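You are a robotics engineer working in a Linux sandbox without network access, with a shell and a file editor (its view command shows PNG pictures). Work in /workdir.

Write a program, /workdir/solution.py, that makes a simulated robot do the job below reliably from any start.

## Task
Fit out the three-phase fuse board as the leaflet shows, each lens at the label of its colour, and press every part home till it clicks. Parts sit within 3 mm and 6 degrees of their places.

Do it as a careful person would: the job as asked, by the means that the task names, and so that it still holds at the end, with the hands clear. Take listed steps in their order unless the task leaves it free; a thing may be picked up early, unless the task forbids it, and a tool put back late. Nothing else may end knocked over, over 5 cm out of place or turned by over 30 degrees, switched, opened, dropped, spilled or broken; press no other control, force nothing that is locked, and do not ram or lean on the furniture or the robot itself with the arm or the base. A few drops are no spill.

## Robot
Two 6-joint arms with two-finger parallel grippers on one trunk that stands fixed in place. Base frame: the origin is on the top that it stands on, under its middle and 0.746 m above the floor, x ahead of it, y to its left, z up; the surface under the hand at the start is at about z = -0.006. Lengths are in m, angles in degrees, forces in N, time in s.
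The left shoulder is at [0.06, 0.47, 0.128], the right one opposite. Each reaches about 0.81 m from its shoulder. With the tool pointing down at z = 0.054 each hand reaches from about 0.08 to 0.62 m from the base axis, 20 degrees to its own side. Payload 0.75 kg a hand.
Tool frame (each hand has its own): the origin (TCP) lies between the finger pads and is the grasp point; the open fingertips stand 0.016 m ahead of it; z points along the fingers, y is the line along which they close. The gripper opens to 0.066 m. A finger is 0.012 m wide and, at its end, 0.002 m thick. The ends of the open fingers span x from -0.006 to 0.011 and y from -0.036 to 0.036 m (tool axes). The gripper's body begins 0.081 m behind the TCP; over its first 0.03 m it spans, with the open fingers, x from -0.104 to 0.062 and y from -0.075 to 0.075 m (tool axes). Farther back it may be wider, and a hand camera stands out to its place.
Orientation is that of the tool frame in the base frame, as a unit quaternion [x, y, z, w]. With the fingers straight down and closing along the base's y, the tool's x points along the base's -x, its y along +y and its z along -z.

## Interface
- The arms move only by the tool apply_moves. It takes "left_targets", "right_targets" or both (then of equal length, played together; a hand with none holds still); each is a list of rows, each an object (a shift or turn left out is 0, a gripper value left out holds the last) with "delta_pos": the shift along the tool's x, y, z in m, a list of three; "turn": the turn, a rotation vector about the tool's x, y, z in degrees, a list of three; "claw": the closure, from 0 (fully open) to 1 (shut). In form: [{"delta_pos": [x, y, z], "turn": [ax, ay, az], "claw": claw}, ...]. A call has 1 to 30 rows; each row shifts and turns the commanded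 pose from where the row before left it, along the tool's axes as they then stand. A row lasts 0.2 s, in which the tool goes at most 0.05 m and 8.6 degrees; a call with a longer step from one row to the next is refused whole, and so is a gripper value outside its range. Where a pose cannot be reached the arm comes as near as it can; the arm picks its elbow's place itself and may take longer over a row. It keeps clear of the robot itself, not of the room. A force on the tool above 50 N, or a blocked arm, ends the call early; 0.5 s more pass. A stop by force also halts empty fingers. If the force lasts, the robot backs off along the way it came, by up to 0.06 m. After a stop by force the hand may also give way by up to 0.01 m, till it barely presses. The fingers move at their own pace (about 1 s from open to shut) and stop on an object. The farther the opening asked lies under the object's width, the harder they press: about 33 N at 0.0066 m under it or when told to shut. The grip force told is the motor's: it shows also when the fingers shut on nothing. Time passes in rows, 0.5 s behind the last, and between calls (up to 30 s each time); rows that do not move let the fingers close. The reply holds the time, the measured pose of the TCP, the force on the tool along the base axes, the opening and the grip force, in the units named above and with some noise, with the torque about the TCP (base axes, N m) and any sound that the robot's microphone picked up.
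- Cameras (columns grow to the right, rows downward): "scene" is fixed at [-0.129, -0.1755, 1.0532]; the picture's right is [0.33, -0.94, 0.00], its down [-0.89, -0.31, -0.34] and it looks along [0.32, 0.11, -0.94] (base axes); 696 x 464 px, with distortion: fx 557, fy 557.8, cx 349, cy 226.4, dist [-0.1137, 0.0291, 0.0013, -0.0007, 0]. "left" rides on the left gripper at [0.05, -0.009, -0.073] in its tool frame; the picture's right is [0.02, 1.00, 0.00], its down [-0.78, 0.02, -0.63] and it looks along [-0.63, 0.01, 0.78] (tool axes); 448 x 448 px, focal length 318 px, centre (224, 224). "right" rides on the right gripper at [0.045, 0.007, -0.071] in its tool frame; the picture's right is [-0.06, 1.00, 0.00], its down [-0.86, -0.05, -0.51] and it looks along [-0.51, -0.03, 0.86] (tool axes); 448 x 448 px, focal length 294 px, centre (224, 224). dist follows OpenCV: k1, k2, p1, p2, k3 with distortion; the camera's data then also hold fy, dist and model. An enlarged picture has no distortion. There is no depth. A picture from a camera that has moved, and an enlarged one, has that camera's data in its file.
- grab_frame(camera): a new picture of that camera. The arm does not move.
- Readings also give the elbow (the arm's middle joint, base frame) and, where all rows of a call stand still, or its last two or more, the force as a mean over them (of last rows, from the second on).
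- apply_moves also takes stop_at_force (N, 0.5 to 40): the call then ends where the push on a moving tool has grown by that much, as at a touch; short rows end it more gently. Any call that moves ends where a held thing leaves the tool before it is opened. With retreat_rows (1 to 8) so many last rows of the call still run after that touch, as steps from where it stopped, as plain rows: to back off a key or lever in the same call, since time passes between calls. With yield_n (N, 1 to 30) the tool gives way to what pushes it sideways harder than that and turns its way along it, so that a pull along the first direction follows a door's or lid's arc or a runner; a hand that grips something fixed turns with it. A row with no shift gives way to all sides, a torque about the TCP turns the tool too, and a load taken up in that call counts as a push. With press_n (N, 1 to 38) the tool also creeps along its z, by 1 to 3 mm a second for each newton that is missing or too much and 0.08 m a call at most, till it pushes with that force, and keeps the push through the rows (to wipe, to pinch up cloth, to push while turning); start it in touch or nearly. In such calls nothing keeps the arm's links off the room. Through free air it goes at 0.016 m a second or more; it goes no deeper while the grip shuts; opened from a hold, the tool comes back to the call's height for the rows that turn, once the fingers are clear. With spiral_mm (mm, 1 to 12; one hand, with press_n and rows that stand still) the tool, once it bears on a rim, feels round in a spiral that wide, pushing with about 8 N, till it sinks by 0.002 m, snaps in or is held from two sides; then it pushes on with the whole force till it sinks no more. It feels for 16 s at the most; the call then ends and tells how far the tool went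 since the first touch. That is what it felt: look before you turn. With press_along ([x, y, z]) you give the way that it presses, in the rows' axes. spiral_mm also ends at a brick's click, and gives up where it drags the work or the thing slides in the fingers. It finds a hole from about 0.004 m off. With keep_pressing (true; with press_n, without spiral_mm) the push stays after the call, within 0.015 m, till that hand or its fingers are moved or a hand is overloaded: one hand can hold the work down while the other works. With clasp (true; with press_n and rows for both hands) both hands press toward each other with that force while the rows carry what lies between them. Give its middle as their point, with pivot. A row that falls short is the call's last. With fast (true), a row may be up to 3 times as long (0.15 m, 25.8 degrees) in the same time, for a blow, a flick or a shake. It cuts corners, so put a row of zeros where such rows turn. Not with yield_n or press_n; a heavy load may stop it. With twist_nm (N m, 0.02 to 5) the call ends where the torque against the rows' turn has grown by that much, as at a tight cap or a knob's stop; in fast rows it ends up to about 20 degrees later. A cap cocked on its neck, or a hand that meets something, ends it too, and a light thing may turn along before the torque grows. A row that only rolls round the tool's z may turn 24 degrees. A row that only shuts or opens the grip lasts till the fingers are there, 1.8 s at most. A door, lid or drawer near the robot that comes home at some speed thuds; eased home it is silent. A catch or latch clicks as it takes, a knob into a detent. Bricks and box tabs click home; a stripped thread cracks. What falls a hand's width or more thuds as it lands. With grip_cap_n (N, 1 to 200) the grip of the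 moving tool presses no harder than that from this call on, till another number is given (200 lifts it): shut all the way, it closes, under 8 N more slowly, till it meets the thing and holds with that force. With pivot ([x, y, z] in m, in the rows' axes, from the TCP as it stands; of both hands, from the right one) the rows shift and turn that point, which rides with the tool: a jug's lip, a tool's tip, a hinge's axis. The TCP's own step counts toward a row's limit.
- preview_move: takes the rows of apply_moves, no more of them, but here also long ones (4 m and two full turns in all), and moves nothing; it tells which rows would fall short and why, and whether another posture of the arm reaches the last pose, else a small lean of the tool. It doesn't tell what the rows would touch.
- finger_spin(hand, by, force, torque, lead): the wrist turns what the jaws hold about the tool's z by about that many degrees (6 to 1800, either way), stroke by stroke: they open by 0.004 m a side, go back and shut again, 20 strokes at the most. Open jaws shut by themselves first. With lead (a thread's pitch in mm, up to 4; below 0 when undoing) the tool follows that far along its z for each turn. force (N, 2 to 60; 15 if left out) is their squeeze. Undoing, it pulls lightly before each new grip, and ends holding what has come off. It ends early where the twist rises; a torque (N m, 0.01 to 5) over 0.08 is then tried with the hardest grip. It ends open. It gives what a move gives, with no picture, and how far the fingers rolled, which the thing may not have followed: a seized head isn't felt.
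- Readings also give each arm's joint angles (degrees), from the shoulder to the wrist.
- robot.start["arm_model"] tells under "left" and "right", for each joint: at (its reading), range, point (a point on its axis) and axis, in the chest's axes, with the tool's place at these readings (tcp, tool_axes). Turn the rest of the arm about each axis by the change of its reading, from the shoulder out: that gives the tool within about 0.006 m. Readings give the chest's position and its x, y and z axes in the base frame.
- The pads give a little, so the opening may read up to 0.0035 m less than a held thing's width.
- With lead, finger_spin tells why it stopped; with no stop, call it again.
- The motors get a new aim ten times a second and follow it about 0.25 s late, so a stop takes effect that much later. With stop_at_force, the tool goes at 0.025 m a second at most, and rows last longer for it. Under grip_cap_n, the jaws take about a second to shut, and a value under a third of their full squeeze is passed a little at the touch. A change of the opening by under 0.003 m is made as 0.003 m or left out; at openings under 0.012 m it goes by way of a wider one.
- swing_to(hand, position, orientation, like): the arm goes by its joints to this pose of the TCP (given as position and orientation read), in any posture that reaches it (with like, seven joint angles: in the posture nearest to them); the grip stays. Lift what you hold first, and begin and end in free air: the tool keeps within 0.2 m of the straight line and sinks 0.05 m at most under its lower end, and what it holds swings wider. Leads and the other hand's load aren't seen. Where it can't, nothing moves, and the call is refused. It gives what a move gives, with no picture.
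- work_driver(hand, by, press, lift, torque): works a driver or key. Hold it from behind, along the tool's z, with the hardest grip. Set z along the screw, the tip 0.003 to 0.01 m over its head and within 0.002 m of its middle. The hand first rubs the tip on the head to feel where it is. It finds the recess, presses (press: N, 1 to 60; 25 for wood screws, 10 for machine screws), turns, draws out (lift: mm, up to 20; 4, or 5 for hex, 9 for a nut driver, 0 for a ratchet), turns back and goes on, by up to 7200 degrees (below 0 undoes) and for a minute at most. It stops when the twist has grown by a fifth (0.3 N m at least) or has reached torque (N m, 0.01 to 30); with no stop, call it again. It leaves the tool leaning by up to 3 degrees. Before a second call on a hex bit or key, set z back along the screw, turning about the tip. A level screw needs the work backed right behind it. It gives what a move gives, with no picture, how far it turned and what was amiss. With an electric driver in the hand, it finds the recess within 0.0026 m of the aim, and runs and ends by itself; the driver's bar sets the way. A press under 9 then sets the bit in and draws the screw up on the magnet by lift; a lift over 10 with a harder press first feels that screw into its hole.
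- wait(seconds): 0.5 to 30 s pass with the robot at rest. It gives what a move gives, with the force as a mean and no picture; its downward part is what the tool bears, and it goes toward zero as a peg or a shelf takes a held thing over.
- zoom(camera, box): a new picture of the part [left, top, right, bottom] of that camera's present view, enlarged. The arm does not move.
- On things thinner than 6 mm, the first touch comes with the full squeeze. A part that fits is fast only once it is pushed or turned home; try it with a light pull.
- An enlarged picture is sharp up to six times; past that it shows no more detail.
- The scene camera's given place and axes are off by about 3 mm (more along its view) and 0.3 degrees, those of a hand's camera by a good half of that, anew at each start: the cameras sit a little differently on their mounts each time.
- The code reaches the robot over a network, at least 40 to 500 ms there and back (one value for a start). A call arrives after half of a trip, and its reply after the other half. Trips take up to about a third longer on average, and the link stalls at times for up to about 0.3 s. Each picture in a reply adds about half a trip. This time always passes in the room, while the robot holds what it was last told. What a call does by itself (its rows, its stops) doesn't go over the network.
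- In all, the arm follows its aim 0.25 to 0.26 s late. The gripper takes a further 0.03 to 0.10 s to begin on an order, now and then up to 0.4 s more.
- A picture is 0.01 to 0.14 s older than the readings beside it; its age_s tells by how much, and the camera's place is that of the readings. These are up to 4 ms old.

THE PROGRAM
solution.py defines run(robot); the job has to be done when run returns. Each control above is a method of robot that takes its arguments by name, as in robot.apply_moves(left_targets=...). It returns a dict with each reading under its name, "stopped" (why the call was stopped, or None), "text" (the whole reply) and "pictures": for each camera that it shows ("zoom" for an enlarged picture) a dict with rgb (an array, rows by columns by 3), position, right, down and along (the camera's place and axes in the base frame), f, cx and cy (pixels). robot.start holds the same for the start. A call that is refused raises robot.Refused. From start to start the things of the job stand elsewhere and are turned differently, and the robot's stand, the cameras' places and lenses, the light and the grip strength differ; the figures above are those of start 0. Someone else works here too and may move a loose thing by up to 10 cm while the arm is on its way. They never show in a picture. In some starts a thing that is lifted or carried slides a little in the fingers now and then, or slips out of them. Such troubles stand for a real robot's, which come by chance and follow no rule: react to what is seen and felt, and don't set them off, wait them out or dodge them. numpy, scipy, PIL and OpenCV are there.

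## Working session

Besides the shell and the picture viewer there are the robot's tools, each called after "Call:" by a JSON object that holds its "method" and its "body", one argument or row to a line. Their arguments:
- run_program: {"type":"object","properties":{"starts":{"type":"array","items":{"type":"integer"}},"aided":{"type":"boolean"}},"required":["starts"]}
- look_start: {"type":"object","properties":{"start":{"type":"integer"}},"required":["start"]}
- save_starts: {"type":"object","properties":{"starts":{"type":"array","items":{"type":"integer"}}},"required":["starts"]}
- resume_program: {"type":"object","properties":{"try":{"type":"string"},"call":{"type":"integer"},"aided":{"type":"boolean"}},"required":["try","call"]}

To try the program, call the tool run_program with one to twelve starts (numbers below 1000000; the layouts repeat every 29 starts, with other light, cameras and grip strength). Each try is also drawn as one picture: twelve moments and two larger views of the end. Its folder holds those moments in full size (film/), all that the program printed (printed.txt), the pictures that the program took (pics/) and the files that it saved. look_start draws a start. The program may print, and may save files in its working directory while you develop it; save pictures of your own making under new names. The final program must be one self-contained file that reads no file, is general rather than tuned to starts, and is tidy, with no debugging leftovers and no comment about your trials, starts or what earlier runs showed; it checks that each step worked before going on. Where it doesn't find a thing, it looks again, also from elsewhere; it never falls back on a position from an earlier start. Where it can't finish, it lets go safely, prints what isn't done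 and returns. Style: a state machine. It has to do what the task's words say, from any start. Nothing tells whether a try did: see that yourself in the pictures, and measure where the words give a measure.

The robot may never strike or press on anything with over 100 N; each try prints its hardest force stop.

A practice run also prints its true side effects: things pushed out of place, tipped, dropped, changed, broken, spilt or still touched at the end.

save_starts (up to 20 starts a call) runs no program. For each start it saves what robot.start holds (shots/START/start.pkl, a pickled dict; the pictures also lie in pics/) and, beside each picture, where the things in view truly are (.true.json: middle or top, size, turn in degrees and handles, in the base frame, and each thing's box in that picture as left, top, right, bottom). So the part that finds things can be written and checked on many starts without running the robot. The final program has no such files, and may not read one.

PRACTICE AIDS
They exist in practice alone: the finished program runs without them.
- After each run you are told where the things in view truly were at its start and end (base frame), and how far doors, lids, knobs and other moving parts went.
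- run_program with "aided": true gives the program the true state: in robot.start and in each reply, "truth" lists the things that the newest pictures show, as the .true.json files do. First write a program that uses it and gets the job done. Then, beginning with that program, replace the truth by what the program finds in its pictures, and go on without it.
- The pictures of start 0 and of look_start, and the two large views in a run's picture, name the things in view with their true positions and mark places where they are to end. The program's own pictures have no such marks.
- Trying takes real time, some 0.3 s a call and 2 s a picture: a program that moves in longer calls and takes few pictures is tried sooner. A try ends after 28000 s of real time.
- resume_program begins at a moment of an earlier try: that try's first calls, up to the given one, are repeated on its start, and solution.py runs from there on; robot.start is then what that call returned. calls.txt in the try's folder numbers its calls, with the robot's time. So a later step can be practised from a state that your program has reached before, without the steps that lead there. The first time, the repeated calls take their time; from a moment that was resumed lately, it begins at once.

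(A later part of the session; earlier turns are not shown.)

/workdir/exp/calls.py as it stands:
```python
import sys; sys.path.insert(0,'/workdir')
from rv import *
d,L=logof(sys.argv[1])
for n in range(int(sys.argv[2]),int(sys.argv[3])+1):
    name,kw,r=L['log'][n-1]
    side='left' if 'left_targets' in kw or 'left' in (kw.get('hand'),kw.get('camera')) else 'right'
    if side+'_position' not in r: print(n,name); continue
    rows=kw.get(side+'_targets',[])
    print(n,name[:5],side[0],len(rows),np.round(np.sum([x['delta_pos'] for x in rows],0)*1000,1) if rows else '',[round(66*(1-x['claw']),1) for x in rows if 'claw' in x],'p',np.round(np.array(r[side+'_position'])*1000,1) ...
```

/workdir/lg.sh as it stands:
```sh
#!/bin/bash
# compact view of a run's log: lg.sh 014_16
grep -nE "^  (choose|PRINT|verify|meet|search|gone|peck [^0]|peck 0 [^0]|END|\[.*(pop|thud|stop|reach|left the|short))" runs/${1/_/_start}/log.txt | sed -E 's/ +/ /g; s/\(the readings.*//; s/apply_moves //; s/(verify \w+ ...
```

Call:
{"method": "run_program", "body": {
  "starts": [83,92,86,94,78,96,97,98,99,100,101,102],
  "aided": true
}}

```text
start 83: the program ran to its end; ended at 706 s after 476 calls; force stops 0; side effects: none; picture: runs/025_start83/film.png
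truly, at the start (base frame, m): porcelain fuse base middle [0.247, 0.43, 0.018], turned 4.0 degrees; porcelain fuse base middle [0.445, 0.337, 0.018], turned -126.0 degrees; porcelain fuse base middle [0.378, 0.259, 0.027], turned -42.0 degrees; panel lamp body middle [0.445, -0.137, 0.031], turned -122.0 degrees; panel lamp body middle [0.23, -0.017, 0.03], turned 17.0 degrees; panel lamp body middle [0.361, -0.336, 0.019], turned 114.0 degrees; porcelain fuse carrier middle [0.325, 0.406, 0.023], turned 79.0 degrees; porcelain fuse carrier middle [0.189, 0.352, 0.023], turned -34.0 degrees; porcelain fuse carrier middle [0.268, 0.231, 0.03], turned 23.0 degrees; lamp lens middle [0.24, -0.209, 0.021], turned 110.0 degrees; lamp lens middle [0.318, -0.156, 0.021], turned -45.0 degrees; yellow link lead middle [0.318, -0.494, 0.0]; three-phase fuse board middle [0.344, 0.048, 0.03], turned -85.0 degrees; fuse board kit board middle [0.344, 0.048, 0.015], turned -85.0 degrees
truly, at the end (base frame, m): porcelain fuse base middle [0.316, 0.045, 0.059], turned -85.0 degrees; porcelain fuse base middle [0.323, -0.025, 0.059], turned -84.0 degrees; porcelain fuse base middle [0.309, 0.114, 0.059], turned -85.0 degrees; panel lamp body middle [0.393, 0.052, 0.05], turned -57.0 degrees; panel lamp body middle [0.387, 0.122, 0.05], turned 23.0 degrees; panel lamp body middle [0.4, -0.018, 0.05], turned 105.0 degrees; porcelain fuse carrier middle [0.31, 0.114, 0.081], turned -85.0 degrees; porcelain fuse carrier middle [0.322, -0.025, 0.081], turned 96.0 degrees; porcelain fuse carrier middle [0.316, 0.045, 0.081], turned -85.0 degrees; lamp lens middle [0.387, 0.122, 0.072], turned 115.0 degrees; lamp lens middle [0.393, 0.052, 0.072], turned -62.0 degrees; lamp lens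 middle [0.4, -0.018, 0.072], turned -159.0 degrees; yellow link plug middle [0.26, -0.466, 0.002], turned 85.0 degrees; yellow link plug middle [0.236, -0.481, 0.002], turned 68.0 degrees; yellow link lead middle [0.318, -0.494, 0.0]; yellow link plug middle [0.189, 0.606, 0.002], turned 146.0 degrees

start 92: the program ran to its end; ended at 668 s after 490 calls; force stops 0; side effects: none; picture: runs/025_start92/film.png
truly, at the start (base frame, m): porcelain fuse base middle [0.287, 0.297, 0.026], turned -82.0 degrees; porcelain fuse base middle [0.176, 0.24, 0.026], turned 150.0 degrees; porcelain fuse base middle [0.356, 0.132, 0.028], turned -120.0 degrees; panel lamp body middle [0.444, -0.213, 0.033], turned 141.0 degrees; panel lamp body middle [0.499, -0.365, 0.032], turned 112.0 degrees; panel lamp body middle [0.367, -0.377, 0.032], turned -106.0 degrees; porcelain fuse carrier middle [0.255, 0.211, 0.025], turned 75.0 degrees; porcelain fuse carrier middle [0.381, 0.345, 0.013], turned 84.0 degrees; porcelain fuse carrier middle [0.256, 0.113, 0.031], turned -165.0 degrees; lamp lens middle [0.312, -0.265, 0.022], turned 127.0 degrees; lamp lens middle [0.261, -0.403, 0.022], turned -79.0 degrees; lamp lens middle [0.276, -0.35, 0.022], turned 148.0 degrees; three-phase fuse board middle [0.336, -0.062, 0.031], turned -81.0 degrees; fuse board kit board middle [0.336, -0.062, 0.017], turned -81.0 degrees; fuse board leaflet middle [0.588, -0.053, 0.14], turned -80.0 degrees; yellow link plug middle [0.179, 0.422, 0.003], turned 100.0 degrees
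truly, at the end (base frame, m): porcelain fuse base middle [0.32, -0.136, 0.06], turned -81.0 degrees; porcelain fuse base middle [0.309, -0.067, 0.06], turned -80.0 degrees; porcelain fuse base middle [0.298, 0.002, 0.06], turned -80.0 degrees; panel lamp body middle [0.374, 0.014, 0.051], turned 180.0 degrees; panel lamp body middle [0.385, -0.054, 0.051], turned 124.0 degrees; panel lamp body middle [0.397, -0.123, 0.051], turned -93.0 degrees; porcelain fuse carrier middle [0.321, -0.136, 0.082], turned -81.0 degrees; porcelain fuse carrier middle [0.309, -0.067, 0.082], turned 100.0 degrees; porcelain fuse carrier middle [0.298, 0.002, 0.082], turned -80.0 degrees; lamp lens middle [0.374, 0.014, 0.073], turned -17.0 degrees; lamp lens middle [0.385, -0.054, 0.073], turned -26.0 degrees; lamp lens middle [0.397, -0.123, 0.073], turned 41.0 degrees; yellow link lead middle [0.253, 0.469, 0.001]; yellow link plug middle [0.183, 0.5, 0.003], turned 122.0 degrees; yellow link plug middle [0.179, 0.422, 0.003], turned 100.0 degrees; yellow link plug middle [0.364, -0.559, 0.003], turned 109.0 degrees

start 86: the program ran to its end; ended at 818 s after 531 calls; force stops 0; side effects: none; picture: runs/025_start86/film.png
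truly, at the start (base frame, m): porcelain fuse base middle [0.43, 0.297, 0.017], turned -42.0 degrees; porcelain fuse base middle [0.389, 0.191, 0.025], turned 85.0 degrees; porcelain fuse base middle [0.4, 0.122, 0.025], turned 82.0 degrees; panel lamp body middle [0.351, -0.221, 0.031], turned 109.0 degrees; panel lamp body middle [0.196, -0.053, 0.029], turned -56.0 degrees; panel lamp body middle [0.312, -0.305, 0.03], turned 104.0 degrees; porcelain fuse carrier middle [0.279, 0.35, 0.011], turned 31.0 degrees; porcelain fuse carrier middle [0.187, 0.301, 0.011], turned 139.0 degrees; porcelain fuse carrier middle [0.278, 0.137, 0.028], turned -95.0 degrees; lamp lens middle [0.263, -0.211, 0.02], turned 40.0 degrees; lamp lens middle [0.245, -0.284, 0.02], turned 13.0 degrees; three-phase fuse board middle [0.317, -0.047, 0.029], turned -95.0 degrees; fuse board kit board middle [0.317, -0.047, 0.015], turned -95.0 degrees; fuse board leaflet middle [0.573, -0.04, 0.13], turned -99.0 degrees; yellow link plug middle [0.293, 0.43, 0.002], turned 145.0 degrees; yellow link plug middle [0.207, 0.48, 0.002], turned 115.0 degrees
truly, at the end (base frame, m): porcelain fuse base middle [0.291, -0.044, 0.056], turned -95.0 degrees; porcelain fuse base middle [0.285, -0.111, 0.056], turned -95.0 degrees; porcelain fuse base middle [0.297, 0.022, 0.056], turned -95.0 degrees; porcelain fuse carrier middle [0.285, -0.111, 0.077], turned 85.0 degrees; porcelain fuse carrier middle [0.291, -0.044, 0.077], turned 85.0 degrees; porcelain fuse carrier middle [0.297, 0.022, 0.077], turned 85.0 degrees; lamp lens middle [0.365, -0.051, 0.069], turned -120.0 degrees; lamp lens middle [0.359, -0.117, 0.069], turned 8.0 degrees; yellow link plug middle [0.207, 0.48, 0.002],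 turned 115.0 degrees; yellow link plug middle [0.293, 0.43, 0.002], turned 145.0 degrees; yellow link lead middle [0.299, 0.509, -0.001]; yellow link plug middle [0.178, -0.521, 0.002], turned 26.0 degrees; yellow link lead middle [0.212, -0.596, 0.0]; yellow link plug middle [0.134, -0.598, 0.002], turned 79.0 degrees

start 94: the program ran to its end; ended at 710 s after 506 calls; force stops 0; side effects: none; picture: runs/025_start94/film.png
truly, at the start (base frame, m): porcelain fuse base middle [0.16, 0.162, 0.012], turned 9.0 degrees; porcelain fuse base middle [0.456, 0.208, 0.019], turned 69.0 degrees; porcelain fuse base middle [0.407, 0.017, 0.024], turned 88.0 degrees; panel lamp body middle [0.445, -0.232, 0.03], turned -105.0 degrees; panel lamp body middle [0.202, -0.327, 0.03], turned -50.0 degrees; panel lamp body middle [0.305, -0.374, 0.03], turned -108.0 degrees; porcelain fuse carrier middle [0.239, 0.223, 0.024], turned 1.0 degrees; porcelain fuse carrier middle [0.36, 0.246, 0.02], turned 127.0 degrees; porcelain fuse carrier middle [0.27, 0.052, 0.029], turned 85.0 degrees; lamp lens middle [0.213, -0.415, 0.021], turned -82.0 degrees; lamp lens middle [0.307, -0.291, 0.021], turned -98.0 degrees; lamp lens middle [0.214, -0.48, 0.021], turned 99.0 degrees; three-phase fuse board middle [0.32, -0.128, 0.03], turned -89.0 degrees; fuse board kit board middle [0.32, -0.128, 0.016], turned -89.0 degrees; fuse board leaflet middle [0.58, -0.111, 0.14], turned -90.0 degrees; yellow link lead middle [0.276, 0.361, 0.0]
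truly, at the end (base frame, m): porcelain fuse base middle [0.292, -0.061, 0.058], turned -88.0 degrees; porcelain fuse base middle [0.293, -0.128, 0.058], turned -89.0 degrees; porcelain fuse base middle [0.294, -0.196, 0.058], turned -89.0 degrees; panel lamp body middle [0.367, -0.059, 0.049], turned -164.0 degrees; panel lamp body middle [0.369, -0.195, 0.049], turned -123.0 degrees; panel lamp body middle [0.368, -0.127, 0.049], turned -108.0 degrees; porcelain fuse carrier middle [0.294, -0.196, 0.079], turned -89.0 degrees; porcelain fuse carrier middle [0.292, -0.061, 0.08], turned -88.0 degrees; porcelain fuse carrier middle [0.293, -0.128, 0.08], turned 91.0 degrees; lamp lens middle [0.367, -0.059, 0.071], turned -78.0 degrees; lamp lens middle [0.368, -0.127, 0.071], turned -36.0 degrees; lamp lens middle [0.369, -0.195, 0.071], turned 106.0 degrees; yellow link plug middle [0.24, 0.421, 0.003], turned 61.0 degrees; yellow link plug middle [0.19, 0.39, 0.003], turned 67.0 degrees; yellow link lead middle [0.276, 0.361, 0.0]; yellow link lead middle [0.286, -0.617, 0.0]

start 78: the program ran to its end; ended at 732 s after 531 calls; force stops 0; side effects: none; picture: runs/025_start78/film.png
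truly, at the start (base frame, m): porcelain fuse base middle [0.34, 0.274, 0.017], turned 43.0 degrees; porcelain fuse base middle [0.527, 0.205, 0.013], turned -180.0 degrees; porcelain fuse base middle [0.448, 0.055, 0.022], turned 106.0 degrees; panel lamp body middle [0.305, -0.327, 0.029], turned -98.0 degrees; panel lamp body middle [0.427, -0.501, 0.017], turned -117.0 degrees; panel lamp body middle [0.183, -0.275, 0.017], turned 87.0 degrees; porcelain fuse carrier middle [0.245, 0.297, 0.01], turned 118.0 degrees; porcelain fuse carrier middle [0.174, 0.139, 0.015], turned -147.0 degrees; porcelain fuse carrier middle [0.292, 0.081, 0.028], turned 21.0 degrees; lamp lens middle [0.231, -0.388, 0.019], turned 159.0 degrees; lamp lens middle [0.214, -0.487, 0.008], turned -26.0 degrees; lamp lens middle [0.315, -0.255, 0.019], turned 173.0 degrees; three-phase fuse board middle [0.341, -0.108, 0.028], turned -93.0 degrees; fuse board kit board middle [0.341, -0.108, 0.014], turned -93.0 degrees; fuse board leaflet middle [0.598, -0.132, 0.125], turned -90.0 degrees; yellow link plug middle [0.293, 0.396, 0.001], turned 143.0 degrees
truly, at the end (base frame, m): porcelain fuse base middle [0.318, -0.038, 0.057], turned -92.0 degrees; porcelain fuse base middle [0.312, -0.176, 0.057], turned -93.0 degrees; porcelain fuse base middle [0.315, -0.107, 0.057], turned -93.0 degrees; panel lamp body middle [0.388, -0.179, 0.048], turned 42.0 degrees; panel lamp body middle [0.395, -0.041, 0.048], turned 1.0 degrees; panel lamp body middle [0.391, -0.11, 0.048], turned 83.0 degrees; porcelain fuse carrier middle [0.315, -0.107, 0.079], turned -93.0 degrees; porcelain fuse carrier middle [0.312, -0.176, 0.079], turned 87.0 degrees; porcelain fuse carrier middle [0.317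, -0.038, 0.079], turned -92.0 degrees; lamp lens middle [0.395, -0.041, 0.07], turned 157.0 degrees; lamp lens middle [0.391, -0.11, 0.07], turned -40.0 degrees; lamp lens middle [0.388, -0.179, 0.07], turned 96.0 degrees; yellow link plug middle [0.279, 0.44, 0.001], turned 123.0 degrees; yellow link plug middle [0.293, 0.396, 0.001], turned 143.0 degrees; yellow link lead middle [0.353, 0.452, -0.002]; yellow link plug middle [0.197, -0.588, 0.001], turned 51.0 degrees

start 96: the program ran to its end; ended at 724 s after 517 calls; force stops 0; side effects: none; picture: runs/025_start96/film.png
truly, at the start (base frame, m): porcelain fuse base middle [0.345, 0.479, 0.027], turned 111.0 degrees; porcelain fuse base middle [0.458, 0.425, 0.026], turned 28.0 degrees; porcelain fuse base middle [0.417, 0.301, 0.029], turned -147.0 degrees; panel lamp body middle [0.319, -0.199, 0.033], turned -92.0 degrees; panel lamp body middle [0.456, -0.23, 0.033], turned 73.0 degrees; porcelain fuse carrier middle [0.424, 0.512, 0.021], turned 13.0 degrees; porcelain fuse carrier middle [0.349, 0.356, 0.026], turned 155.0 degrees; porcelain fuse carrier middle [0.292, 0.307, 0.032], turned -90.0 degrees; lamp lens middle [0.198, -0.153, 0.017], turned 121.0 degrees; lamp lens middle [0.24, -0.226, 0.023], turned -71.0 degrees; lamp lens middle [0.307, -0.069, 0.023], turned 59.0 degrees; yellow link lead middle [0.342, -0.399, 0.002]; three-phase fuse board middle [0.349, 0.118, 0.033], turned -90.0 degrees; fuse board kit board middle [0.349, 0.118, 0.018], turned -90.0 degrees; fuse board leaflet middle [0.614, 0.119, 0.139], turned -90.0 degrees
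truly, at the end (base frame, m): porcelain fuse base middle [0.322, 0.188, 0.062], turned 90.0 degrees; porcelain fuse base middle [0.321, 0.118, 0.062], turned -91.0 degrees; porcelain fuse base middle [0.321, 0.047, 0.062], turned 89.0 degrees; panel lamp body middle [0.399, 0.117, 0.053], turned 8.0 degrees; panel lamp body middle [0.399, 0.047, 0.053], turned -62.0 degrees; panel lamp body middle [0.4, 0.187, 0.053], turned 76.0 degrees; porcelain fuse carrier middle [0.321, 0.118, 0.084], turned -91.0 degrees; porcelain fuse carrier middle [0.321, 0.047, 0.084], turned -91.0 degrees; porcelain fuse carrier middle [0.322, 0.188, 0.084], turned -90.0 degrees; lamp lens middle [0.4, 0.187, 0.075], turned 67.0 degrees; lamp lens middle [0.399, 0.117, 0.075], turned -72.0 degrees; lamp lens middle [0.399, 0.047, 0.075], turned 33.0 degrees; yellow link plug middle [0.264, -0.456, 0.004], turned 99.0 degrees; yellow link plug middle [0.275, -0.355, 0.004], turned 113.0 degrees; yellow link lead middle [0.342, -0.399, 0.002]; yellow link lead middle [0.255, 0.609, 0.002]

start 97: the program ran to its end; ended at 864 s after 547 calls; force stops 0; side effects: none; picture: runs/025_start97/film.png
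truly, at the start (base frame, m): porcelain fuse base middle [0.392, 0.405, 0.028], turned 155.0 degrees; porcelain fuse base middle [0.471, 0.428, 0.02], turned 108.0 degrees; porcelain fuse base middle [0.387, 0.28, 0.028], turned -27.0 degrees; panel lamp body middle [0.422, -0.124, 0.032], turned 117.0 degrees; panel lamp body middle [0.354, -0.302, 0.02], turned 34.0 degrees; panel lamp body middle [0.392, -0.279, 0.033], turned -21.0 degrees; porcelain fuse carrier middle [0.249, 0.484, 0.018], turned 33.0 degrees; porcelain fuse carrier middle [0.257, 0.372, 0.025], turned -84.0 degrees; porcelain fuse carrier middle [0.266, 0.272, 0.031], turned -149.0 degrees; lamp lens middle [0.292, -0.094, 0.022], turned -85.0 degrees; lamp lens middle [0.293, -0.183, 0.022], turned 170.0 degrees; lamp lens middle [0.246, -0.279, 0.022], turned -120.0 degrees; yellow link lead middle [0.301, -0.41, 0.001]; yellow link plug middle [0.254, -0.405, 0.003], turned 58.0 degrees; yellow link plug middle [0.219, -0.42, 0.002], turned 138.0 degrees; yellow link lead middle [0.241, 0.577, 0.001]
truly, at the end (base frame, m): porcelain fuse base middle [0.3, 0.152, 0.06], turned 92.0 degrees; porcelain fuse base middle [0.305, 0.011, 0.06], turned 92.0 degrees; porcelain fuse base middle [0.303, 0.081, 0.06], turned -88.0 degrees; panel lamp body middle [0.381, 0.084, 0.051], turned -150.0 degrees; panel lamp body middle [0.379, 0.155, 0.051], turned 32.0 degrees; panel lamp body middle [0.384, 0.013, 0.051], turned 58.0 degrees; porcelain fuse carrier middle [0.3, 0.152, 0.083], turned -88.0 degrees; porcelain fuse carrier middle [0.305, 0.011, 0.083], turned 92.0 degrees; porcelain fuse carrier middle [0.303, 0.081, 0.083], turned -88.0 degrees; lamp lens middle [0.379, 0.155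, 0.074], turned -20.0 degrees; lamp lens middle [0.381, 0.084, 0.074], turned 93.0 degrees; lamp lens middle [0.384, 0.013, 0.074], turned -174.0 degrees; yellow link plug middle [0.219, -0.42, 0.002], turned 138.0 degrees; yellow link plug middle [0.254, -0.405, 0.003], turned 58.0 degrees; yellow link lead middle [0.301, -0.41, 0.001]; yellow link lead middle [0.241, 0.577, 0.001]

start 98: the program ran to its end; ended at 771 s after 510 calls; force stops 0; side effects: none; picture: runs/025_start98/film.png
truly, at the start (base frame, m): porcelain fuse base middle [0.372, 0.266, 0.019], turned 143.0 degrees; porcelain fuse base middle [0.333, 0.171, 0.024], turned -91.0 degrees; porcelain fuse base middle [0.368, 0.076, 0.027], turned -120.0 degrees; panel lamp body middle [0.363, -0.262, 0.031], turned -9.0 degrees; panel lamp body middle [0.517, -0.356, 0.019], turned -156.0 degrees; panel lamp body middle [0.384, -0.416, 0.031], turned 57.0 degrees; porcelain fuse carrier middle [0.468, 0.204, 0.013], turned -178.0 degrees; porcelain fuse carrier middle [0.158, 0.198, 0.013], turned -180.0 degrees; porcelain fuse carrier middle [0.302, 0.044, 0.024], turned -94.0 degrees; lamp lens middle [0.279, -0.358, 0.021], turned 130.0 degrees; lamp lens middle [0.325, -0.492, 0.01], turned 81.0 degrees; lamp lens middle [0.32, -0.303, 0.021], turned 102.0 degrees; three-phase fuse board middle [0.352, -0.107, 0.03], turned -84.0 degrees; fuse board kit board middle [0.352, -0.107, 0.016], turned -84.0 degrees; fuse board leaflet middle [0.605, -0.086, 0.126], turned -88.0 degrees; yellow link lead middle [0.265, 0.354, 0.0]
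truly, at the end (base frame, m): porcelain fuse base middle [0.319, -0.042, 0.058], turned -84.0 degrees; porcelain fuse base middle [0.332, -0.177, 0.058], turned -84.0 degrees; porcelain fuse base middle [0.326, -0.109, 0.058], turned -84.0 degrees; panel lamp body middle [0.394, -0.035, 0.049], turned -4.0 degrees; porcelain fuse carrier middle [0.326, -0.109, 0.08], turned -84.0 degrees; porcelain fuse carrier middle [0.332, -0.177, 0.08], turned 96.0 degrees; porcelain fuse carrier middle [0.319, -0.042, 0.08], turned 96.0 degrees; lamp lens middle [0.394, -0.035, 0.071], turned -104.0 degrees; lamp lens middle [0.4, -0.102, 0.071], turned 27.0 degrees; lamp lens middle [0.407, -0.169, 0.071], turned -132.0 degrees; yellow link lead middle [0.265, 0.354, 0.0]; yellow link plug middle [0.237, -0.64, 0.003], turned 117.0 degrees; yellow link lead middle [0.342, -0.618, 0.0]; yellow link plug middle [0.348, -0.698, 0.003], turned 153.0 degrees; three-phase fuse board middle [0.352, -0.107, 0.03], turned -84.0 degrees; fuse board kit board middle [0.352, -0.107, 0.016], turned -84.0 degrees

start 99: the program ran to its end; ended at 739 s after 558 calls; force stops 0; side effects: none; picture: runs/025_start99/film.png
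truly, at the start (base frame, m): porcelain fuse base middle [0.467, 0.213, 0.015], turned -123.0 degrees; porcelain fuse base middle [0.385, 0.148, 0.022], turned -99.0 degrees; porcelain fuse base middle [0.367, 0.069, 0.019], turned 99.0 degrees; panel lamp body middle [0.501, -0.323, 0.026], turned 42.0 degrees; panel lamp body middle [0.263, -0.222, 0.026], turned -153.0 degrees; panel lamp body middle [0.551, -0.405, 0.015], turned 56.0 degrees; porcelain fuse carrier middle [0.32, 0.211, 0.019], turned 6.0 degrees; porcelain fuse carrier middle [0.186, 0.151, 0.014], turned 108.0 degrees; porcelain fuse carrier middle [0.292, 0.039, 0.025], turned -168.0 degrees; lamp lens middle [0.326, -0.332, 0.016], turned 106.0 degrees; lamp lens middle [0.365, -0.539, 0.005], turned 49.0 degrees; lamp lens middle [0.322, -0.426, 0.016], turned 169.0 degrees; three-phase fuse board middle [0.369, -0.136, 0.025], turned -83.0 degrees; fuse board kit board middle [0.369, -0.136, 0.011], turned -83.0 degrees; fuse board leaflet middle [0.623, -0.101, 0.121], turned -83.0 degrees; yellow link plug middle [0.217, 0.336, -0.002], turned 107.0 degrees
truly, at the end (base frame, m): porcelain fuse base middle [0.351, -0.206, 0.053], turned 97.0 degrees; porcelain fuse base middle [0.335, -0.072, 0.053], turned 97.0 degrees; porcelain fuse base middle [0.343, -0.139, 0.053], turned 97.0 degrees; panel lamp body middle [0.418, -0.13, 0.045], turned 173.0 degrees; panel lamp body middle [0.426, -0.197, 0.045], turned -146.0 degrees; panel lamp body middle [0.41, -0.063, 0.045], turned 65.0 degrees; porcelain fuse carrier middle [0.343, -0.139, 0.075], turned -83.0 degrees; porcelain fuse carrier middle [0.351, -0.206, 0.075], turned -83.0 degrees; porcelain fuse carrier middle [0.335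, -0.072, 0.075], turned 97.0 degrees; lamp lens middle [0.41, -0.063, 0.066], turned 114.0 degrees; lamp lens middle [0.418, -0.13, 0.066], turned 85.0 degrees; lamp lens middle [0.426, -0.197, 0.066], turned -168.0 degrees; yellow link plug middle [0.182, 0.421, -0.002], turned 94.0 degrees; yellow link lead middle [0.272, 0.397, -0.005]; yellow link plug middle [0.217, 0.336, -0.002], turned 107.0 degrees; yellow link plug middle [0.288, -0.687, -0.002], turned 64.0 degrees

start 100: the program ran to its end; ended at 1125 s after 739 calls; force stops 1, the hardest at 50 N; side effects: none; picture: runs/025_start100/film.png
truly, at the start (base frame, m): porcelain fuse base middle [0.47, 0.327, 0.014], turned -107.0 degrees; porcelain fuse base middle [0.196, 0.307, 0.015], turned 91.0 degrees; porcelain fuse base middle [0.417, 0.214, 0.022], turned 34.0 degrees; panel lamp body middle [0.462, -0.188, 0.026], turned -175.0 degrees; panel lamp body middle [0.365, -0.377, 0.026], turned 3.0 degrees; panel lamp body middle [0.235, -0.223, 0.026], turned -36.0 degrees; porcelain fuse carrier middle [0.2, 0.247, 0.019], turned 53.0 degrees; porcelain fuse carrier middle [0.355, 0.39, 0.012], turned 7.0 degrees; porcelain fuse carrier middle [0.302, 0.206, 0.019], turned 22.0 degrees; lamp lens middle [0.282, -0.186, 0.017], turned -3.0 degrees; lamp lens middle [0.222, -0.345, 0.017], turned -64.0 degrees; lamp lens middle [0.274, -0.261, 0.017], turned 62.0 degrees; three-phase fuse board middle [0.333, -0.008, 0.026], turned -89.0 degrees; fuse board kit board middle [0.333, -0.008, 0.011], turned -89.0 degrees; fuse board leaflet middle [0.589, -0.004, 0.136], turned -89.0 degrees; yellow link plug middle [0.253, 0.525, -0.003], turned 66.0 degrees
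truly, at the end (base frame, m): porcelain fuse base middle [0.306, -0.08, 0.055], turned -89.0 degrees; porcelain fuse base middle [0.304, 0.061, 0.055], turned 90.0 degrees; porcelain fuse base middle [0.305, -0.01, 0.055], turned 91.0 degrees; panel lamp body middle [0.382, 0.062, 0.046], turned -68.0 degrees; panel lamp body middle [0.383, -0.008, 0.046], turned -71.0 degrees; porcelain fuse carrier middle [0.306, -0.08, 0.077], turned -89.0 degrees; porcelain fuse carrier middle [0.304, 0.061, 0.078], turned -90.0 degrees; porcelain fuse carrier middle [0.305, -0.01, 0.077], turned -89.0 degrees; lamp lens middle [0.382, 0.062, 0.069], turned -86.0 degrees; lamp lens middle [0.383, -0.008, 0.07], turned -24.0 degrees; lamp lens middle [0.384, -0.079, 0.069], turned -85.0 degrees; yellow link plug middle [0.253, 0.525, -0.003], turned 66.0 degrees; yellow link plug middle [0.252, -0.508, -0.003], turned 50.0 degrees; yellow link plug middle [0.211, 0.556, -0.003], turned 98.0 degrees; yellow link lead middle [0.303, 0.55, -0.005]; yellow link plug middle [0.216, -0.575, -0.003], turned 83.0 degrees

start 101: the program ran to its end; ended at 763 s after 525 calls; force stops 0; side effects: none; picture: runs/025_start101/film.png
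truly, at the start (base frame, m): porcelain fuse base middle [0.287, 0.346, 0.012], turned -100.0 degrees; porcelain fuse base middle [0.547, 0.236, 0.015], turned -3.0 degrees; porcelain fuse base middle [0.415, 0.155, 0.027], turned 129.0 degrees; panel lamp body middle [0.445, -0.292, 0.031], turned -74.0 degrees; panel lamp body middle [0.144, -0.243, 0.014], turned 168.0 degrees; panel lamp body middle [0.427, -0.408, 0.031], turned 67.0 degrees; porcelain fuse carrier middle [0.193, -0.057, 0.016], turned -107.0 degrees; porcelain fuse carrier middle [0.473, 0.353, 0.016], turned 47.0 degrees; porcelain fuse carrier middle [0.324, 0.087, 0.024], turned -111.0 degrees; lamp lens middle [0.247, -0.317, 0.021], turned 118.0 degrees; lamp lens middle [0.203, -0.346, 0.021], turned 154.0 degrees; lamp lens middle [0.303, -0.256, 0.021], turned 123.0 degrees; three-phase fuse board middle [0.356, -0.071, 0.031], turned -94.0 degrees; fuse board kit board middle [0.356, -0.071, 0.016], turned -94.0 degrees; fuse board leaflet middle [0.611, -0.056, 0.131], turned -96.0 degrees; yellow link plug middle [0.186, -0.545, 0.001], turned 83.0 degrees
truly, at the end (base frame, m): porcelain fuse base middle [0.328, -0.068, 0.06], turned -94.0 degrees; porcelain fuse base middle [0.323, -0.14, 0.06], turned -94.0 degrees; porcelain fuse base middle [0.333, 0.003, 0.06], turned 86.0 degrees; panel lamp body middle [0.408, -0.074, 0.051], turned -108.0 degrees; panel lamp body middle [0.413, -0.003, 0.051], turned 21.0 degrees; panel lamp body middle [0.403, -0.146, 0.051], turned -149.0 degrees; porcelain fuse carrier middle [0.322, -0.14, 0.084], turned 86.0 degrees; porcelain fuse carrier middle [0.328, -0.068, 0.083], turned -94.0 degrees; porcelain fuse carrier middle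 [0.334, 0.003, 0.083], turned 86.0 degrees; lamp lens middle [0.413, -0.003, 0.074], turned 23.0 degrees; lamp lens middle [0.408, -0.074, 0.074], turned 150.0 degrees; lamp lens middle [0.403, -0.146, 0.074], turned 118.0 degrees; yellow link plug middle [0.27, 0.461, 0.001], turned 50.0 degrees; yellow link plug middle [0.186, -0.545, 0.001], turned 83.0 degrees; yellow link lead middle [0.261, -0.574, 0.0]; yellow link plug middle [0.205, -0.633, 0.001], turned 122.0 degrees

start 102: the program ran to its end; ended at 797 s after 539 calls; force stops 0; side effects: none; picture: runs/025_start102/film.png
truly, at the start (base frame, m): porcelain fuse base middle [0.535, 0.247, 0.012], turned -170.0 degrees; porcelain fuse base middle [0.436, 0.238, 0.024], turned 97.0 degrees; porcelain fuse base middle [0.421, 0.163, 0.024], turned 46.0 degrees; panel lamp body middle [0.339, -0.208, 0.028], turned -21.0 degrees; panel lamp body middle [0.285, -0.34, 0.028], turned 111.0 degrees; panel lamp body middle [0.215, -0.18, 0.028], turned 159.0 degrees; porcelain fuse carrier middle [0.352, 0.277, 0.021], turned 99.0 degrees; porcelain fuse carrier middle [0.225, 0.285, 0.016], turned -110.0 degrees; porcelain fuse carrier middle [0.313, 0.14, 0.021], turned 70.0 degrees; lamp lens middle [0.279, -0.184, 0.018], turned 2.0 degrees; lamp lens middle [0.245, -0.421, 0.006], turned 70.0 degrees; lamp lens middle [0.227, -0.279, 0.018], turned 142.0 degrees; three-phase fuse board middle [0.345, -0.023, 0.028], turned -97.0 degrees; fuse board kit board middle [0.345, -0.023, 0.013], turned -97.0 degrees; fuse board leaflet middle [0.605, -0.068, 0.131], turned -95.0 degrees; yellow link lead middle [0.35, 0.497, 0.001]
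truly, at the end (base frame, m): porcelain fuse base middle [0.309, -0.092, 0.057], turned -97.0 degrees; porcelain fuse base middle [0.317, -0.021, 0.057], turned 84.0 degrees; porcelain fuse base middle [0.325, 0.05, 0.057], turned 84.0 degrees; panel lamp body middle [0.404, 0.041, 0.048], turned 33.0 degrees; panel lamp body middle [0.396, -0.03, 0.048], turned -15.0 degrees; panel lamp body middle [0.388, -0.101, 0.048], turned 153.0 degrees; porcelain fuse carrier middle [0.317, -0.021, 0.08], turned 84.0 degrees; porcelain fuse carrier middle [0.309, -0.092, 0.081], turned 83.0 degrees; porcelain fuse carrier middle [0.325, 0.05, 0.08], turned -96.0 degrees; lamp lens middle [0.404, 0.041, 0.071], turned -110.0 degrees; lamp lens middle [0.396, -0.03, 0.071], turned 49.0 degrees; lamp lens middle [0.388, -0.101, 0.071], turned -14.0 degrees; yellow link plug middle [0.266, 0.495, -0.001], turned 66.0 degrees; yellow link plug middle [0.292, 0.495, -0.001], turned 78.0 degrees; yellow link plug middle [0.229, -0.532, -0.001], turned 48.0 degrees; yellow link lead middle [0.35, 0.497, 0.001]
```

```bash
cd /workdir; cat sm.sh; ./sm.sh 025; ./lg.sh 025_100 | cut -c1-190 | tail -120
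```

```text
#!/bin/bash
# one-paragraph summary of every start in a run: sm.sh 017
for d in runs/$1_start*; do s=${d##*start}
echo "$s: $(grep -c 'All twelve' $d/log.txt)ok $(grep -c 'set down' $d/log.txt)dn $(grep -c 'STATE press' $d/log.txt)pr $(grep -c '^  peck' $d/log.txt)pk $(grep -c '^  search' $d/log.txt)se $(grep -c 'STATE approach' $d/log.txt)ap $(grep -c '^  meet' $d/log.txt)ho | $(grep -nE "PRINT|pop'|thud|left the tool|its limit|robot's body|gone" $d/log.txt | grep -v 'All twelve' | sed -E "s/: +/:/; s/\[.*(pop|thud|left the tool|limit at [0-9]+|robot's body).*/\1/; s/PRINT //" | cut -c1-70 | tr '\n' '|' | cut -c1-600)"
done
100: 0ok 4dn 4pr 13pk 26se 17ap 0ho | 206:limit at 50|553:pop|779:Not fitted (counted from the left): lens 2|
101: 1ok 7dn 0pr 12pk 3se 19ap 0ho | 
102: 1ok 4dn 1pr 15pk 5se 16ap 0ho | 
78: 1ok 5dn 0pr 13pk 7se 19ap 0ho | 
83: 1ok 3dn 0pr 13pk 4se 15ap 0ho | 
86: 1ok 4dn 0pr 12pk 6se 18ap 1ho | 494:robot's body|495:grasp: the right arm was stopped|
92: 1ok 3dn 0pr 12pk 7se 15ap 0ho | 
94: 1ok 5dn 0pr 12pk 4se 18ap 0ho | 358:left the tool|359:grasp: the right arm was stopped|
96: 1ok 4dn 1pr 12pk 4se 18ap 0ho | 
97: 1ok 3dn 4pr 12pk 4se 15ap 0ho | 
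98: 1ok 5dn 0pr 15pk 3se 17ap 0ho | 
99: 1ok 5dn 0pr 20pk 3se 18ap 0ho | 390:insert: the fuse carrier does not enter its seat|
35: search [0.32 0.04 0.01] 0 2.75
38: search [0.24 0.28 0.01] 0 6.56
45: search [0.24 -0.32 0.01] 1 5.24
65: choose base 2 5.49 left [0.47 0.33 0.02] tilt 24.8 y(0,13)p30 lean 25.4
86: peck -0.3 0
92: [ 91 ["left hand out of reach, approached as far as the arm can: row 1 (row 1: the arm can't take that pose from this posture;
95: verify base True 0.91
97: choose base 1 0.34 left [0.19 0.31 0.02] tilt 12.8 y(0,13)p0 lean 12.8
106: search [0.20 0.28 0.01] 0 3.52
114: choose base 1 0.04 left [0.41 0.21 0.02] tilt 6.06 y(0,13)p0 lean 6.06
135: peck -0.3 0
142: verify base True 0.96
144: choose base 0 3.06 left [0.19 0.30 0.02] tilt 16.1 y(0,13)p10 lean 9.7
165: peck -0.3 0
174: verify base True 0.98
176: choose lamp 0 2.25 right [0.46 -0.19 0.03] tilt 4.39 y(0,7)p20 lean 16.8
197: peck -0.3 0
206: [ 191 ['stopped in row 1 (right hand): the force on the tool passed its limit at 50 N 
209: verify lamp False 0.96
220: verify lamp True 0.83
222: choose lamp 1 0.4 right [0.36 -0.38 0.03] tilt 0.53 y(0,5)p0 lean 0.53
244: peck -0.3 0
256: verify lamp True 0.78
258: choose lamp 2 0 right [0.23 -0.23 0.03] tilt 0.97 y(0,5)p0 lean 0.97
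280: peck -0.3 0
287: peck -1.7 0
301: verify lamp True 0.88
303: choose carrier 2 16.2 left [0.30 0.21 0.02] tilt 111.7 x(0,6)p75 lean 36.7
320: choose carrier 1 1.83 right [0.16 -0.17 0.01] tilt 43.0 y(0,17)p0 lean 43.0
341: peck -0.3 0
351: verify carrier True 0.8
353: choose carrier 2 14.1 left [0.19 0.25 0.02] tilt 110.9 x(0,6)p75 lean 35.9
370: choose carrier 2 1.83 right [0.16 -0.17 0.01] tilt 43.0 y(0,17)p0 lean 43.0
392: peck -0.3 0
403: verify carrier True 0.68
405: choose carrier 0 26.5 left [0.35 0.39 0.01] tilt 180.0 x(0,5)p150 lean 30.0
422: choose carrier 0 14.1 right [0.16 -0.17 0.01] tilt 111.0 x(0,6)p75 lean 36.0
440: choose carrier 0 2.62 left [0.12 0.15 0.01] tilt 43.0 y(0,17)p10 lean 43.9
461: peck -0.3 0
473: verify carrier True 0.45
475: choose lens 0 2.33 right [0.28 -0.19 0.02] tilt 1.09 y(0,9)p20 lean 18.9
500: peck -0.3 0
510: verify lens False 1
521: verify lens True 1
523: choose lens 1 0.58 right [0.22 -0.35 0.02] tilt 0.43 y(0,9)p10 lean 9.57
545: peck -0.3 0
553: [ 511 ['heard: pop']
554: [ 512 ["right hand out of reach, approached as far as the arm can: row 1 (row 1: the arm can't take that pose from this postu
557: verify lens False 1
570: verify lens False 0.99
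576: verify lens False 1
578: search [0.36 -0.02 0.01] 1 11.4
581: choose lens 2 0 right [0.27 -0.26 0.02] tilt 0.97 y(0,8)p0 lean 0.97
603: peck -0.3 0
613: verify lens True 1
616: search [0.28 -0.38 0.01] 1 6.26
625: search [0.26 -0.56 0.01] 1 6.9
630: search [0.40 -0.20 0.01] 1 4.82
636: search [0.28 -0.56 0.01] 1 4.62
643: search [0.40 -0.38 0.01] 1 4.83
647: search [0.14 -0.08 0.01] 1 6.73
654: search [0.28 -0.02 0.01] 0 10.7
660: search [0.44 -0.38 0.01] 1 3.37
671: search [0.30 -0.38 0.01] 1 6.75
680: search [0.38 -0.38 0.01] 1 3.85
686: search [0.28 -0.56 0.01] 1 9.09
693: search [0.08 -0.56 0.01] 1 5.37
701: search [0.12 -0.38 0.01] 1 11.2
708: search [0.10 -0.56 0.01] 1 12.7
715: search [0.12 -0.44 0.01] 1 12.2
724: search [0.12 -0.50 0.01] 1 12.4
732: search [0.04 -0.56 0.01] 1 3.37
739: search [0.34 0.22 0.01] 0 3.97
754: search [0.30 0.28 0.01] 0 5.47
771: search [0.14 0.22 0.01] 0 4.32
776: search [0.50 -0.02 0.01] 1 10.8
779: PRINT Not fitted (counted from the left): lens 2
780: END 1124.8 cpu 202.9 real 1465.4 pics 258
```

```bash
cd /workdir && sed -n 523,580p runs/025_start100/log.txt | cut -c1-260; grep -n "heard" runs/025_start100/log.txt; python3 exp/calls.py 025_100 506 516; sed -n 195,221p runs/025_start100/log.txt | cut -c1-200;  sed -n 498,522p runs/025_start100/log.txt | cut -c1-200
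```

```text
  choose lens 1 0.58 right [0.22 -0.35 0.02] tilt 0.43 y(0,9)p10 lean 9.57
485 t743 STATE approach
  refit 1 63.3 1 [-0.5 1.9 -3.1] [0.50 0.25 -0.06] 0
  recognise lens 0.76 1 64.8 1 [0.22 -0.35 0.02]
488 t751 STATE grasp
  pre [-0.2 0.4 -20.7]
  feel [0.4 -1.4 0.2] [-0.5 1.3 3.2]
  feel [-0.70 0.19 0.16] [-0.4 0.7 4.2]
  feel [-0.39 0.22 0.61] [-0.6 2.4 3.0]
  at [-0.39 0.22 0.61] [0.15 -0.22 0.12] [-0.6 2.4 3.0]
  closed 31.2 31.9
495 t762 STATE route
  hold 0.98 [0.76 0.11 0.09] [-0.59 0.06 0.09] -0.73
  route 0.49 8.69 48.3
496 t762 STATE align
  hover right [59 42 46 -8 86 -106] lean 10.1
  hold 1 [0.90 0.10 -0.36] [0.30 0.32 0.11] -0.73
  board 0.9 3685.6 [-1.9 -0.3 0.4] [0.16 0.44 -0.02]
  hold 1 [0.86 0.15 -0.45] [0.88 0.27 0.28] -0.73
  board 0.89 3762.9 [-1.8 -0.2 0.4] [0.17 0.51 0.05]
  miss 0.54 kin [-0.6 0.1 12.8] seen [-0.2 -0.5 13.5] [-0.80 -0.19 0.03]
502 t770 STATE insert
  peck -0.3 0 [-0.5 0.6 7.1] 7.84
  push 0 [-3.2 -8.2 2.1] [-1.0 0.4 4.2] [0.11 0.05 -0.13]
  push 0 [6.5 8.8 10.3] [-1.0 -0.2 4.0] [-0.37 0.11 -0.19]
  push 11.0 [-2.2 -7.7 9.9] [-0.8 0.1 3.8] [-0.55 -0.49 -0.52]
  push 22.0 [9.3 8.0 23.9] [0.1 0.1 2.0] [-0.7 -1.3 -0.5]
  push 22.0 [7.1 6.7 23.7] [0.9 0.2 -2.0] [-0.8 -1.7 -0.8]
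  [ 510 apply_moves ['heard: snap']
  push 31.7 [5.6 1.9 37.2] [1.3 -0.1 -3.9] [-1.0 -2.4 -1.3]
  [ 511 apply_moves ['heard: pop']
  [ 512 apply_moves ["right hand out of reach, approached as far as the arm can: row 1 (row 1: the arm can't take that pose from this posture; short by 0.0 m and 3.0 degrees)"]
513 t783 STATE verify
  board 0.89 3617.6 [-1.6 -0.3 0.6] [0.10 0.33 0.08]
  verify lens False 1
514 t783 STATE press
  board 0.88 2427.2 [-0.5 -1.5 -1.2] [0.09 0.39 -0.07]
  push 0 [-6.1 8.5 -0.4] [3.7 -0.2 6.2] [-0.02 0.24 0.14]
  push 0 [10.3 -13.1 1.6] [5.5 -2.1 3.2] [-0.46 -0.31 0.02]
  push 0 [-3.3 7.0 3.6] [4.9 -1.5 2.7] [-0.25 -0.16 0.17]
  push 11.0 [-3.2 4.4 10.6] [4.0 -1.3 2.2] [0.14 0.01 -0.03]
  push 22.0 [8.8 -12.7 17.0] [3.7 -1.1 2.1] [0.02 -0.20 -0.07]
  push 33.0 [6.4 -11.1 24.3] [3.6 -1.0 2.0] [0.06 -0.35 -0.05]
  push 41.8 [8.2 -13.2 31.5] [3.6 -0.9 1.9] [0.06 -0.35 -0.05]
  push 46.7 [12.0 -19.9 38.6] [3.5 -0.9 1.8] [0.12 -0.25 -0.06]
532 t810 STATE verify
  board 0.89 1949.7 [-0.2 -1.2 -0.7] [0.30 0.18 0.07]
  verify lens False 0.99
533 t810 STATE press
  board 0.91 1895.5 [-0.3 -1.1 -0.8] [0.26 0.18 0.10]
  push 0 [-7.6 12.5 -6.6] [7 -17 155] [-8.7 -5.5 0.4]
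541 t828 STATE verify
  board 0.92 2065.4 [0.05 -0.88 -0.89] [0.29 0.20 0.08]
  verify lens False 1
542 t828 STATE search
  search [0.36 -0.02 0.01] 1 11.4
  recognise carrier 5.33 0.31 -28.3 1 [0.25 -0.04 0.06]
546 t838 STATE choose
90:  [ 89 apply_moves ['heard: snap']
138:  [ 132 apply_moves ['heard: snap']
170:  [ 159 apply_moves ['heard: snap']
216:  [ 206 apply_moves ['heard: snap']
252:  [ 237 apply_moves ['heard: snap']
297:  [ 278 apply_moves ['heard: snap']
347:  [ 323 apply_moves ['heard: snap']
399:  [ 369 apply_moves ['heard: snap']
469:  [ 432 apply_moves ['heard: snap']
517:  [ 481 apply_moves ['heard: snap']
551:  [ 510 apply_moves ['heard: snap']
553:  [ 511 apply_moves ['heard: pop']
609:  [ 572 apply_moves ['heard: snap']
506 apply r 1 [-3.  -1.2  2.5] [] p [374.9  -2.5  81.9] F [6.5, 8.8, 10.3] M [-0.15, 0.06, 0.1] op 31.2 29.6 []
507 apply r 1 [-8.1 -0.   9.6] [] p [374.8  -2.8  81.8] F [-2.2, -7.7, 9.9] M [0.07, -0.32, -0.05] op 31.2 30.1 []
508 apply r 1 [-9.   4.1 17.5] [] p [374.3  -2.7  80.2] F [9.3, 8.0, 23.9] M [-0.31, -0.21, 0.1] op 31.9 30.0 []
509 apply r 1 [-1.3  4.5 10. ] [] p [373.6  -2.6  76.2] F [7.1, 6.7, 23.7] M [-0.23, -0.18, 0.15] op 31.2 29.1 []
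510 apply r 1 [-8.   4.2 19.1] [] p [373.5  -2.2  74.5] F [5.6, 1.9, 37.2] M [-0.1, -0.36, 0.11] op 31.2 30.3 ['heard: snap']
511 apply r 2 [ 19.   -9.2 -41.2] [] p [373.2  -2.7  74.9] F [4.2, 3.9, 12.5] M [0.05, 0.02, 0.09] op 31.2 29.6 ['heard: pop']
512 apply r 2 [0 0 0] [58.0] p [372.6  -3.5  75.1] F [-4.6, -8.0, -1.8] M [0.09, -0.1, -0.07] op 58.3 0.1 []
513 apply r 6 [  1.2  -8.  -74.7] [] p [358.   -0.7 117.2] F [-0.5, -0.5, -5.4] M [0.13, -0.04, -0.06] op 58.3 0.0 []
514 grab_frame
515 apply r 17 [494.  149.5 -82.1] [] p [ 238.9 -472.9  203.2] F [4.8, 1.1, 3.5] M [-0.06, 0.03, 0.1] op 58.3 0.1 []
516 swing r 0  [] p [ 249.6 -470.5  228.7] F [-4.3, -1.1, -3.6] M [0.02, -0.1, 0.08] op 58.3 0.1 []
  miss 1.88 kin [0.2 -1.0 31.0] seen [1.1 -1.4 31.8] [-0.12 -0.18 -0.22]
180 t289 STATE insert
  peck -0.3 0 [0.1 1.3 26.2] 23.5
  push 0 [-1.5 -3.8 1.8] [-0.2 -0.5 22.6] [-0.17 0.14 -0.03]
  push 0 [0.9 2.8 3.1] [-0.1 -0.3 19.9] [-0.03 0.11 0.18]
  push 0 [2.0 3.3 2.4] [-0.3 -0.2 11.1] [-0.01 0.10 0.33]
  push 0 [-0.7 -3.0 2.8] [-1.0 -0.4 4.1] [-0.07 0.11 0.02]
  push 0 [0.2 2.5 8.4] [-0.9 -0.2 2.5] [-0.05 0.11 0.14]
  push 0 [2.7 6.3 10.3] [-1.0 -0.2 2.4] [0.01 0.33 0.13]
  push 11.0 [-3.1 -5.1 9.6] [-0.7 -0.3 2.6] [-0.90 -0.17 -0.18]
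  push 22.0 [8.2 11.9 20.7] [-0.0 -0.3 2.4] [-0.96 -0.41 -0.20]
  [ 191 apply_moves ['stopped in row 1 (right hand): the force on the tool passed its limit at 50 N (the readings are from after the stop); the commanded pose is now the measured one']
193 t304 STATE verify
  board 0.97 2475.6 [-1.5 0.3 0.5] [-0.02 -0.06 0.04]
  verify lamp False 0.96
194 t304 STATE press
  board 0.99 1545.4 [-0.8 0.4 -1.2] [0.00 0.59 -0.11]
  push 0 [0.4 -0.3 3.9] [1.4 -0.8 3.7] [0.33 0.31 -0.08]
  push 0 [8.6 -11.4 0.5] [1.9 -1.3 1.4] [-0.13 -0.15 -0.08]
  push 11.0 [3.7 -6.2 19.0] [1.8 -1.5 0.9] [-0.25 -0.15 -0.08]
  push 22.0 [-6.1 6.2 20.9] [1.6 -1.3 0.9] [-0.02 -0.04 -0.08]
  [ 206 apply_moves ['heard: snap']
  push 33.0 [9.2 -10.9 27.7] [1.6 -1.2 0.0] [0.10 -0.27 -0.19]
209 t328 STATE verify
  board 0.99 1602.3 [-0.8 0.4 -1.2] [0.01 0.62 -0.12]
  verify lamp True 0.83
210 t328 STATE choose
  miss 0.46 kin [-0.5 0.4 11.8] seen [-0.4 0.2 11.9] [-0.38 -0.40 -0.05]
457 t706 STATE insert
  peck -0.3 0 [-0.8 -0.2 12.4] 7.84
  push 0 [-0.6 -0.5 2.7] [-0.5 -0.4 7.8] [0.14 0.23 0.06]
  push 0 [1.8 3.3 4.5] [-0.5 0.0 3.6] [-0.05 0.04 0.00]
  push 0 [0.2 -0.6 6.6] [-1.0 -0.2 3.5] [-0.10 0.29 0.02]
  push 11.0 [-2.8 -8.1 11.9] [-0.7 -0.3 3.0] [-1.0 -0.9 -0.5]
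  push 22.0 [13.8 17.7 16.4] [0.9 -0.4 2.4] [-2.1 -1.3 -1.0]
  push 30.6 [16.0 23.0 25.1] [4.8 -0.5 -1.8] [-2.6 -2.3 -1.4]
  push 33 [22.0 33.6 28.8] [4.8 -0.6 -1.8] [-2.8 -1.7 -1.3]
469 t720 STATE verify
  board 0.93 2453.9 [-1.5 -0.8 0.4] [0.16 0.22 0.13]
  verify lens False 1
470 t720 STATE press
  board 0.84 2653.6 [-1.0 -0.9 -0.7] [0.09 0.87 -0.05]
  push 0 [0.1 -0.2 2.3] [2.4 0.3 5.6] [0.01 -0.20 0.06]
  push 0 [2.5 -3.8 5.8] [1.2 -1.1 0.9] [0.01 -0.09 -0.05]
  push 11.0 [6.0 -7.5 14.9] [1.1 -0.8 0.4] [-0.33 -0.32 -0.05]
  push 22.0 [-5.5 6.0 17.0] [0.65 -0.25 -0.11] [0.36 0.14 -0.05]
  [ 481 apply_moves ['heard: snap']
  push 33.0 [10.3 -12.3 26.5] [1.2 -0.5 -0.7] [-0.21 -0.55 -0.16]
484 t743 STATE verify
  board 0.84 2732.8 [-0.91 -0.82 -0.72] [-0.00 0.88 -0.01]
  verify lens True 1
485 t743 STATE choose
```

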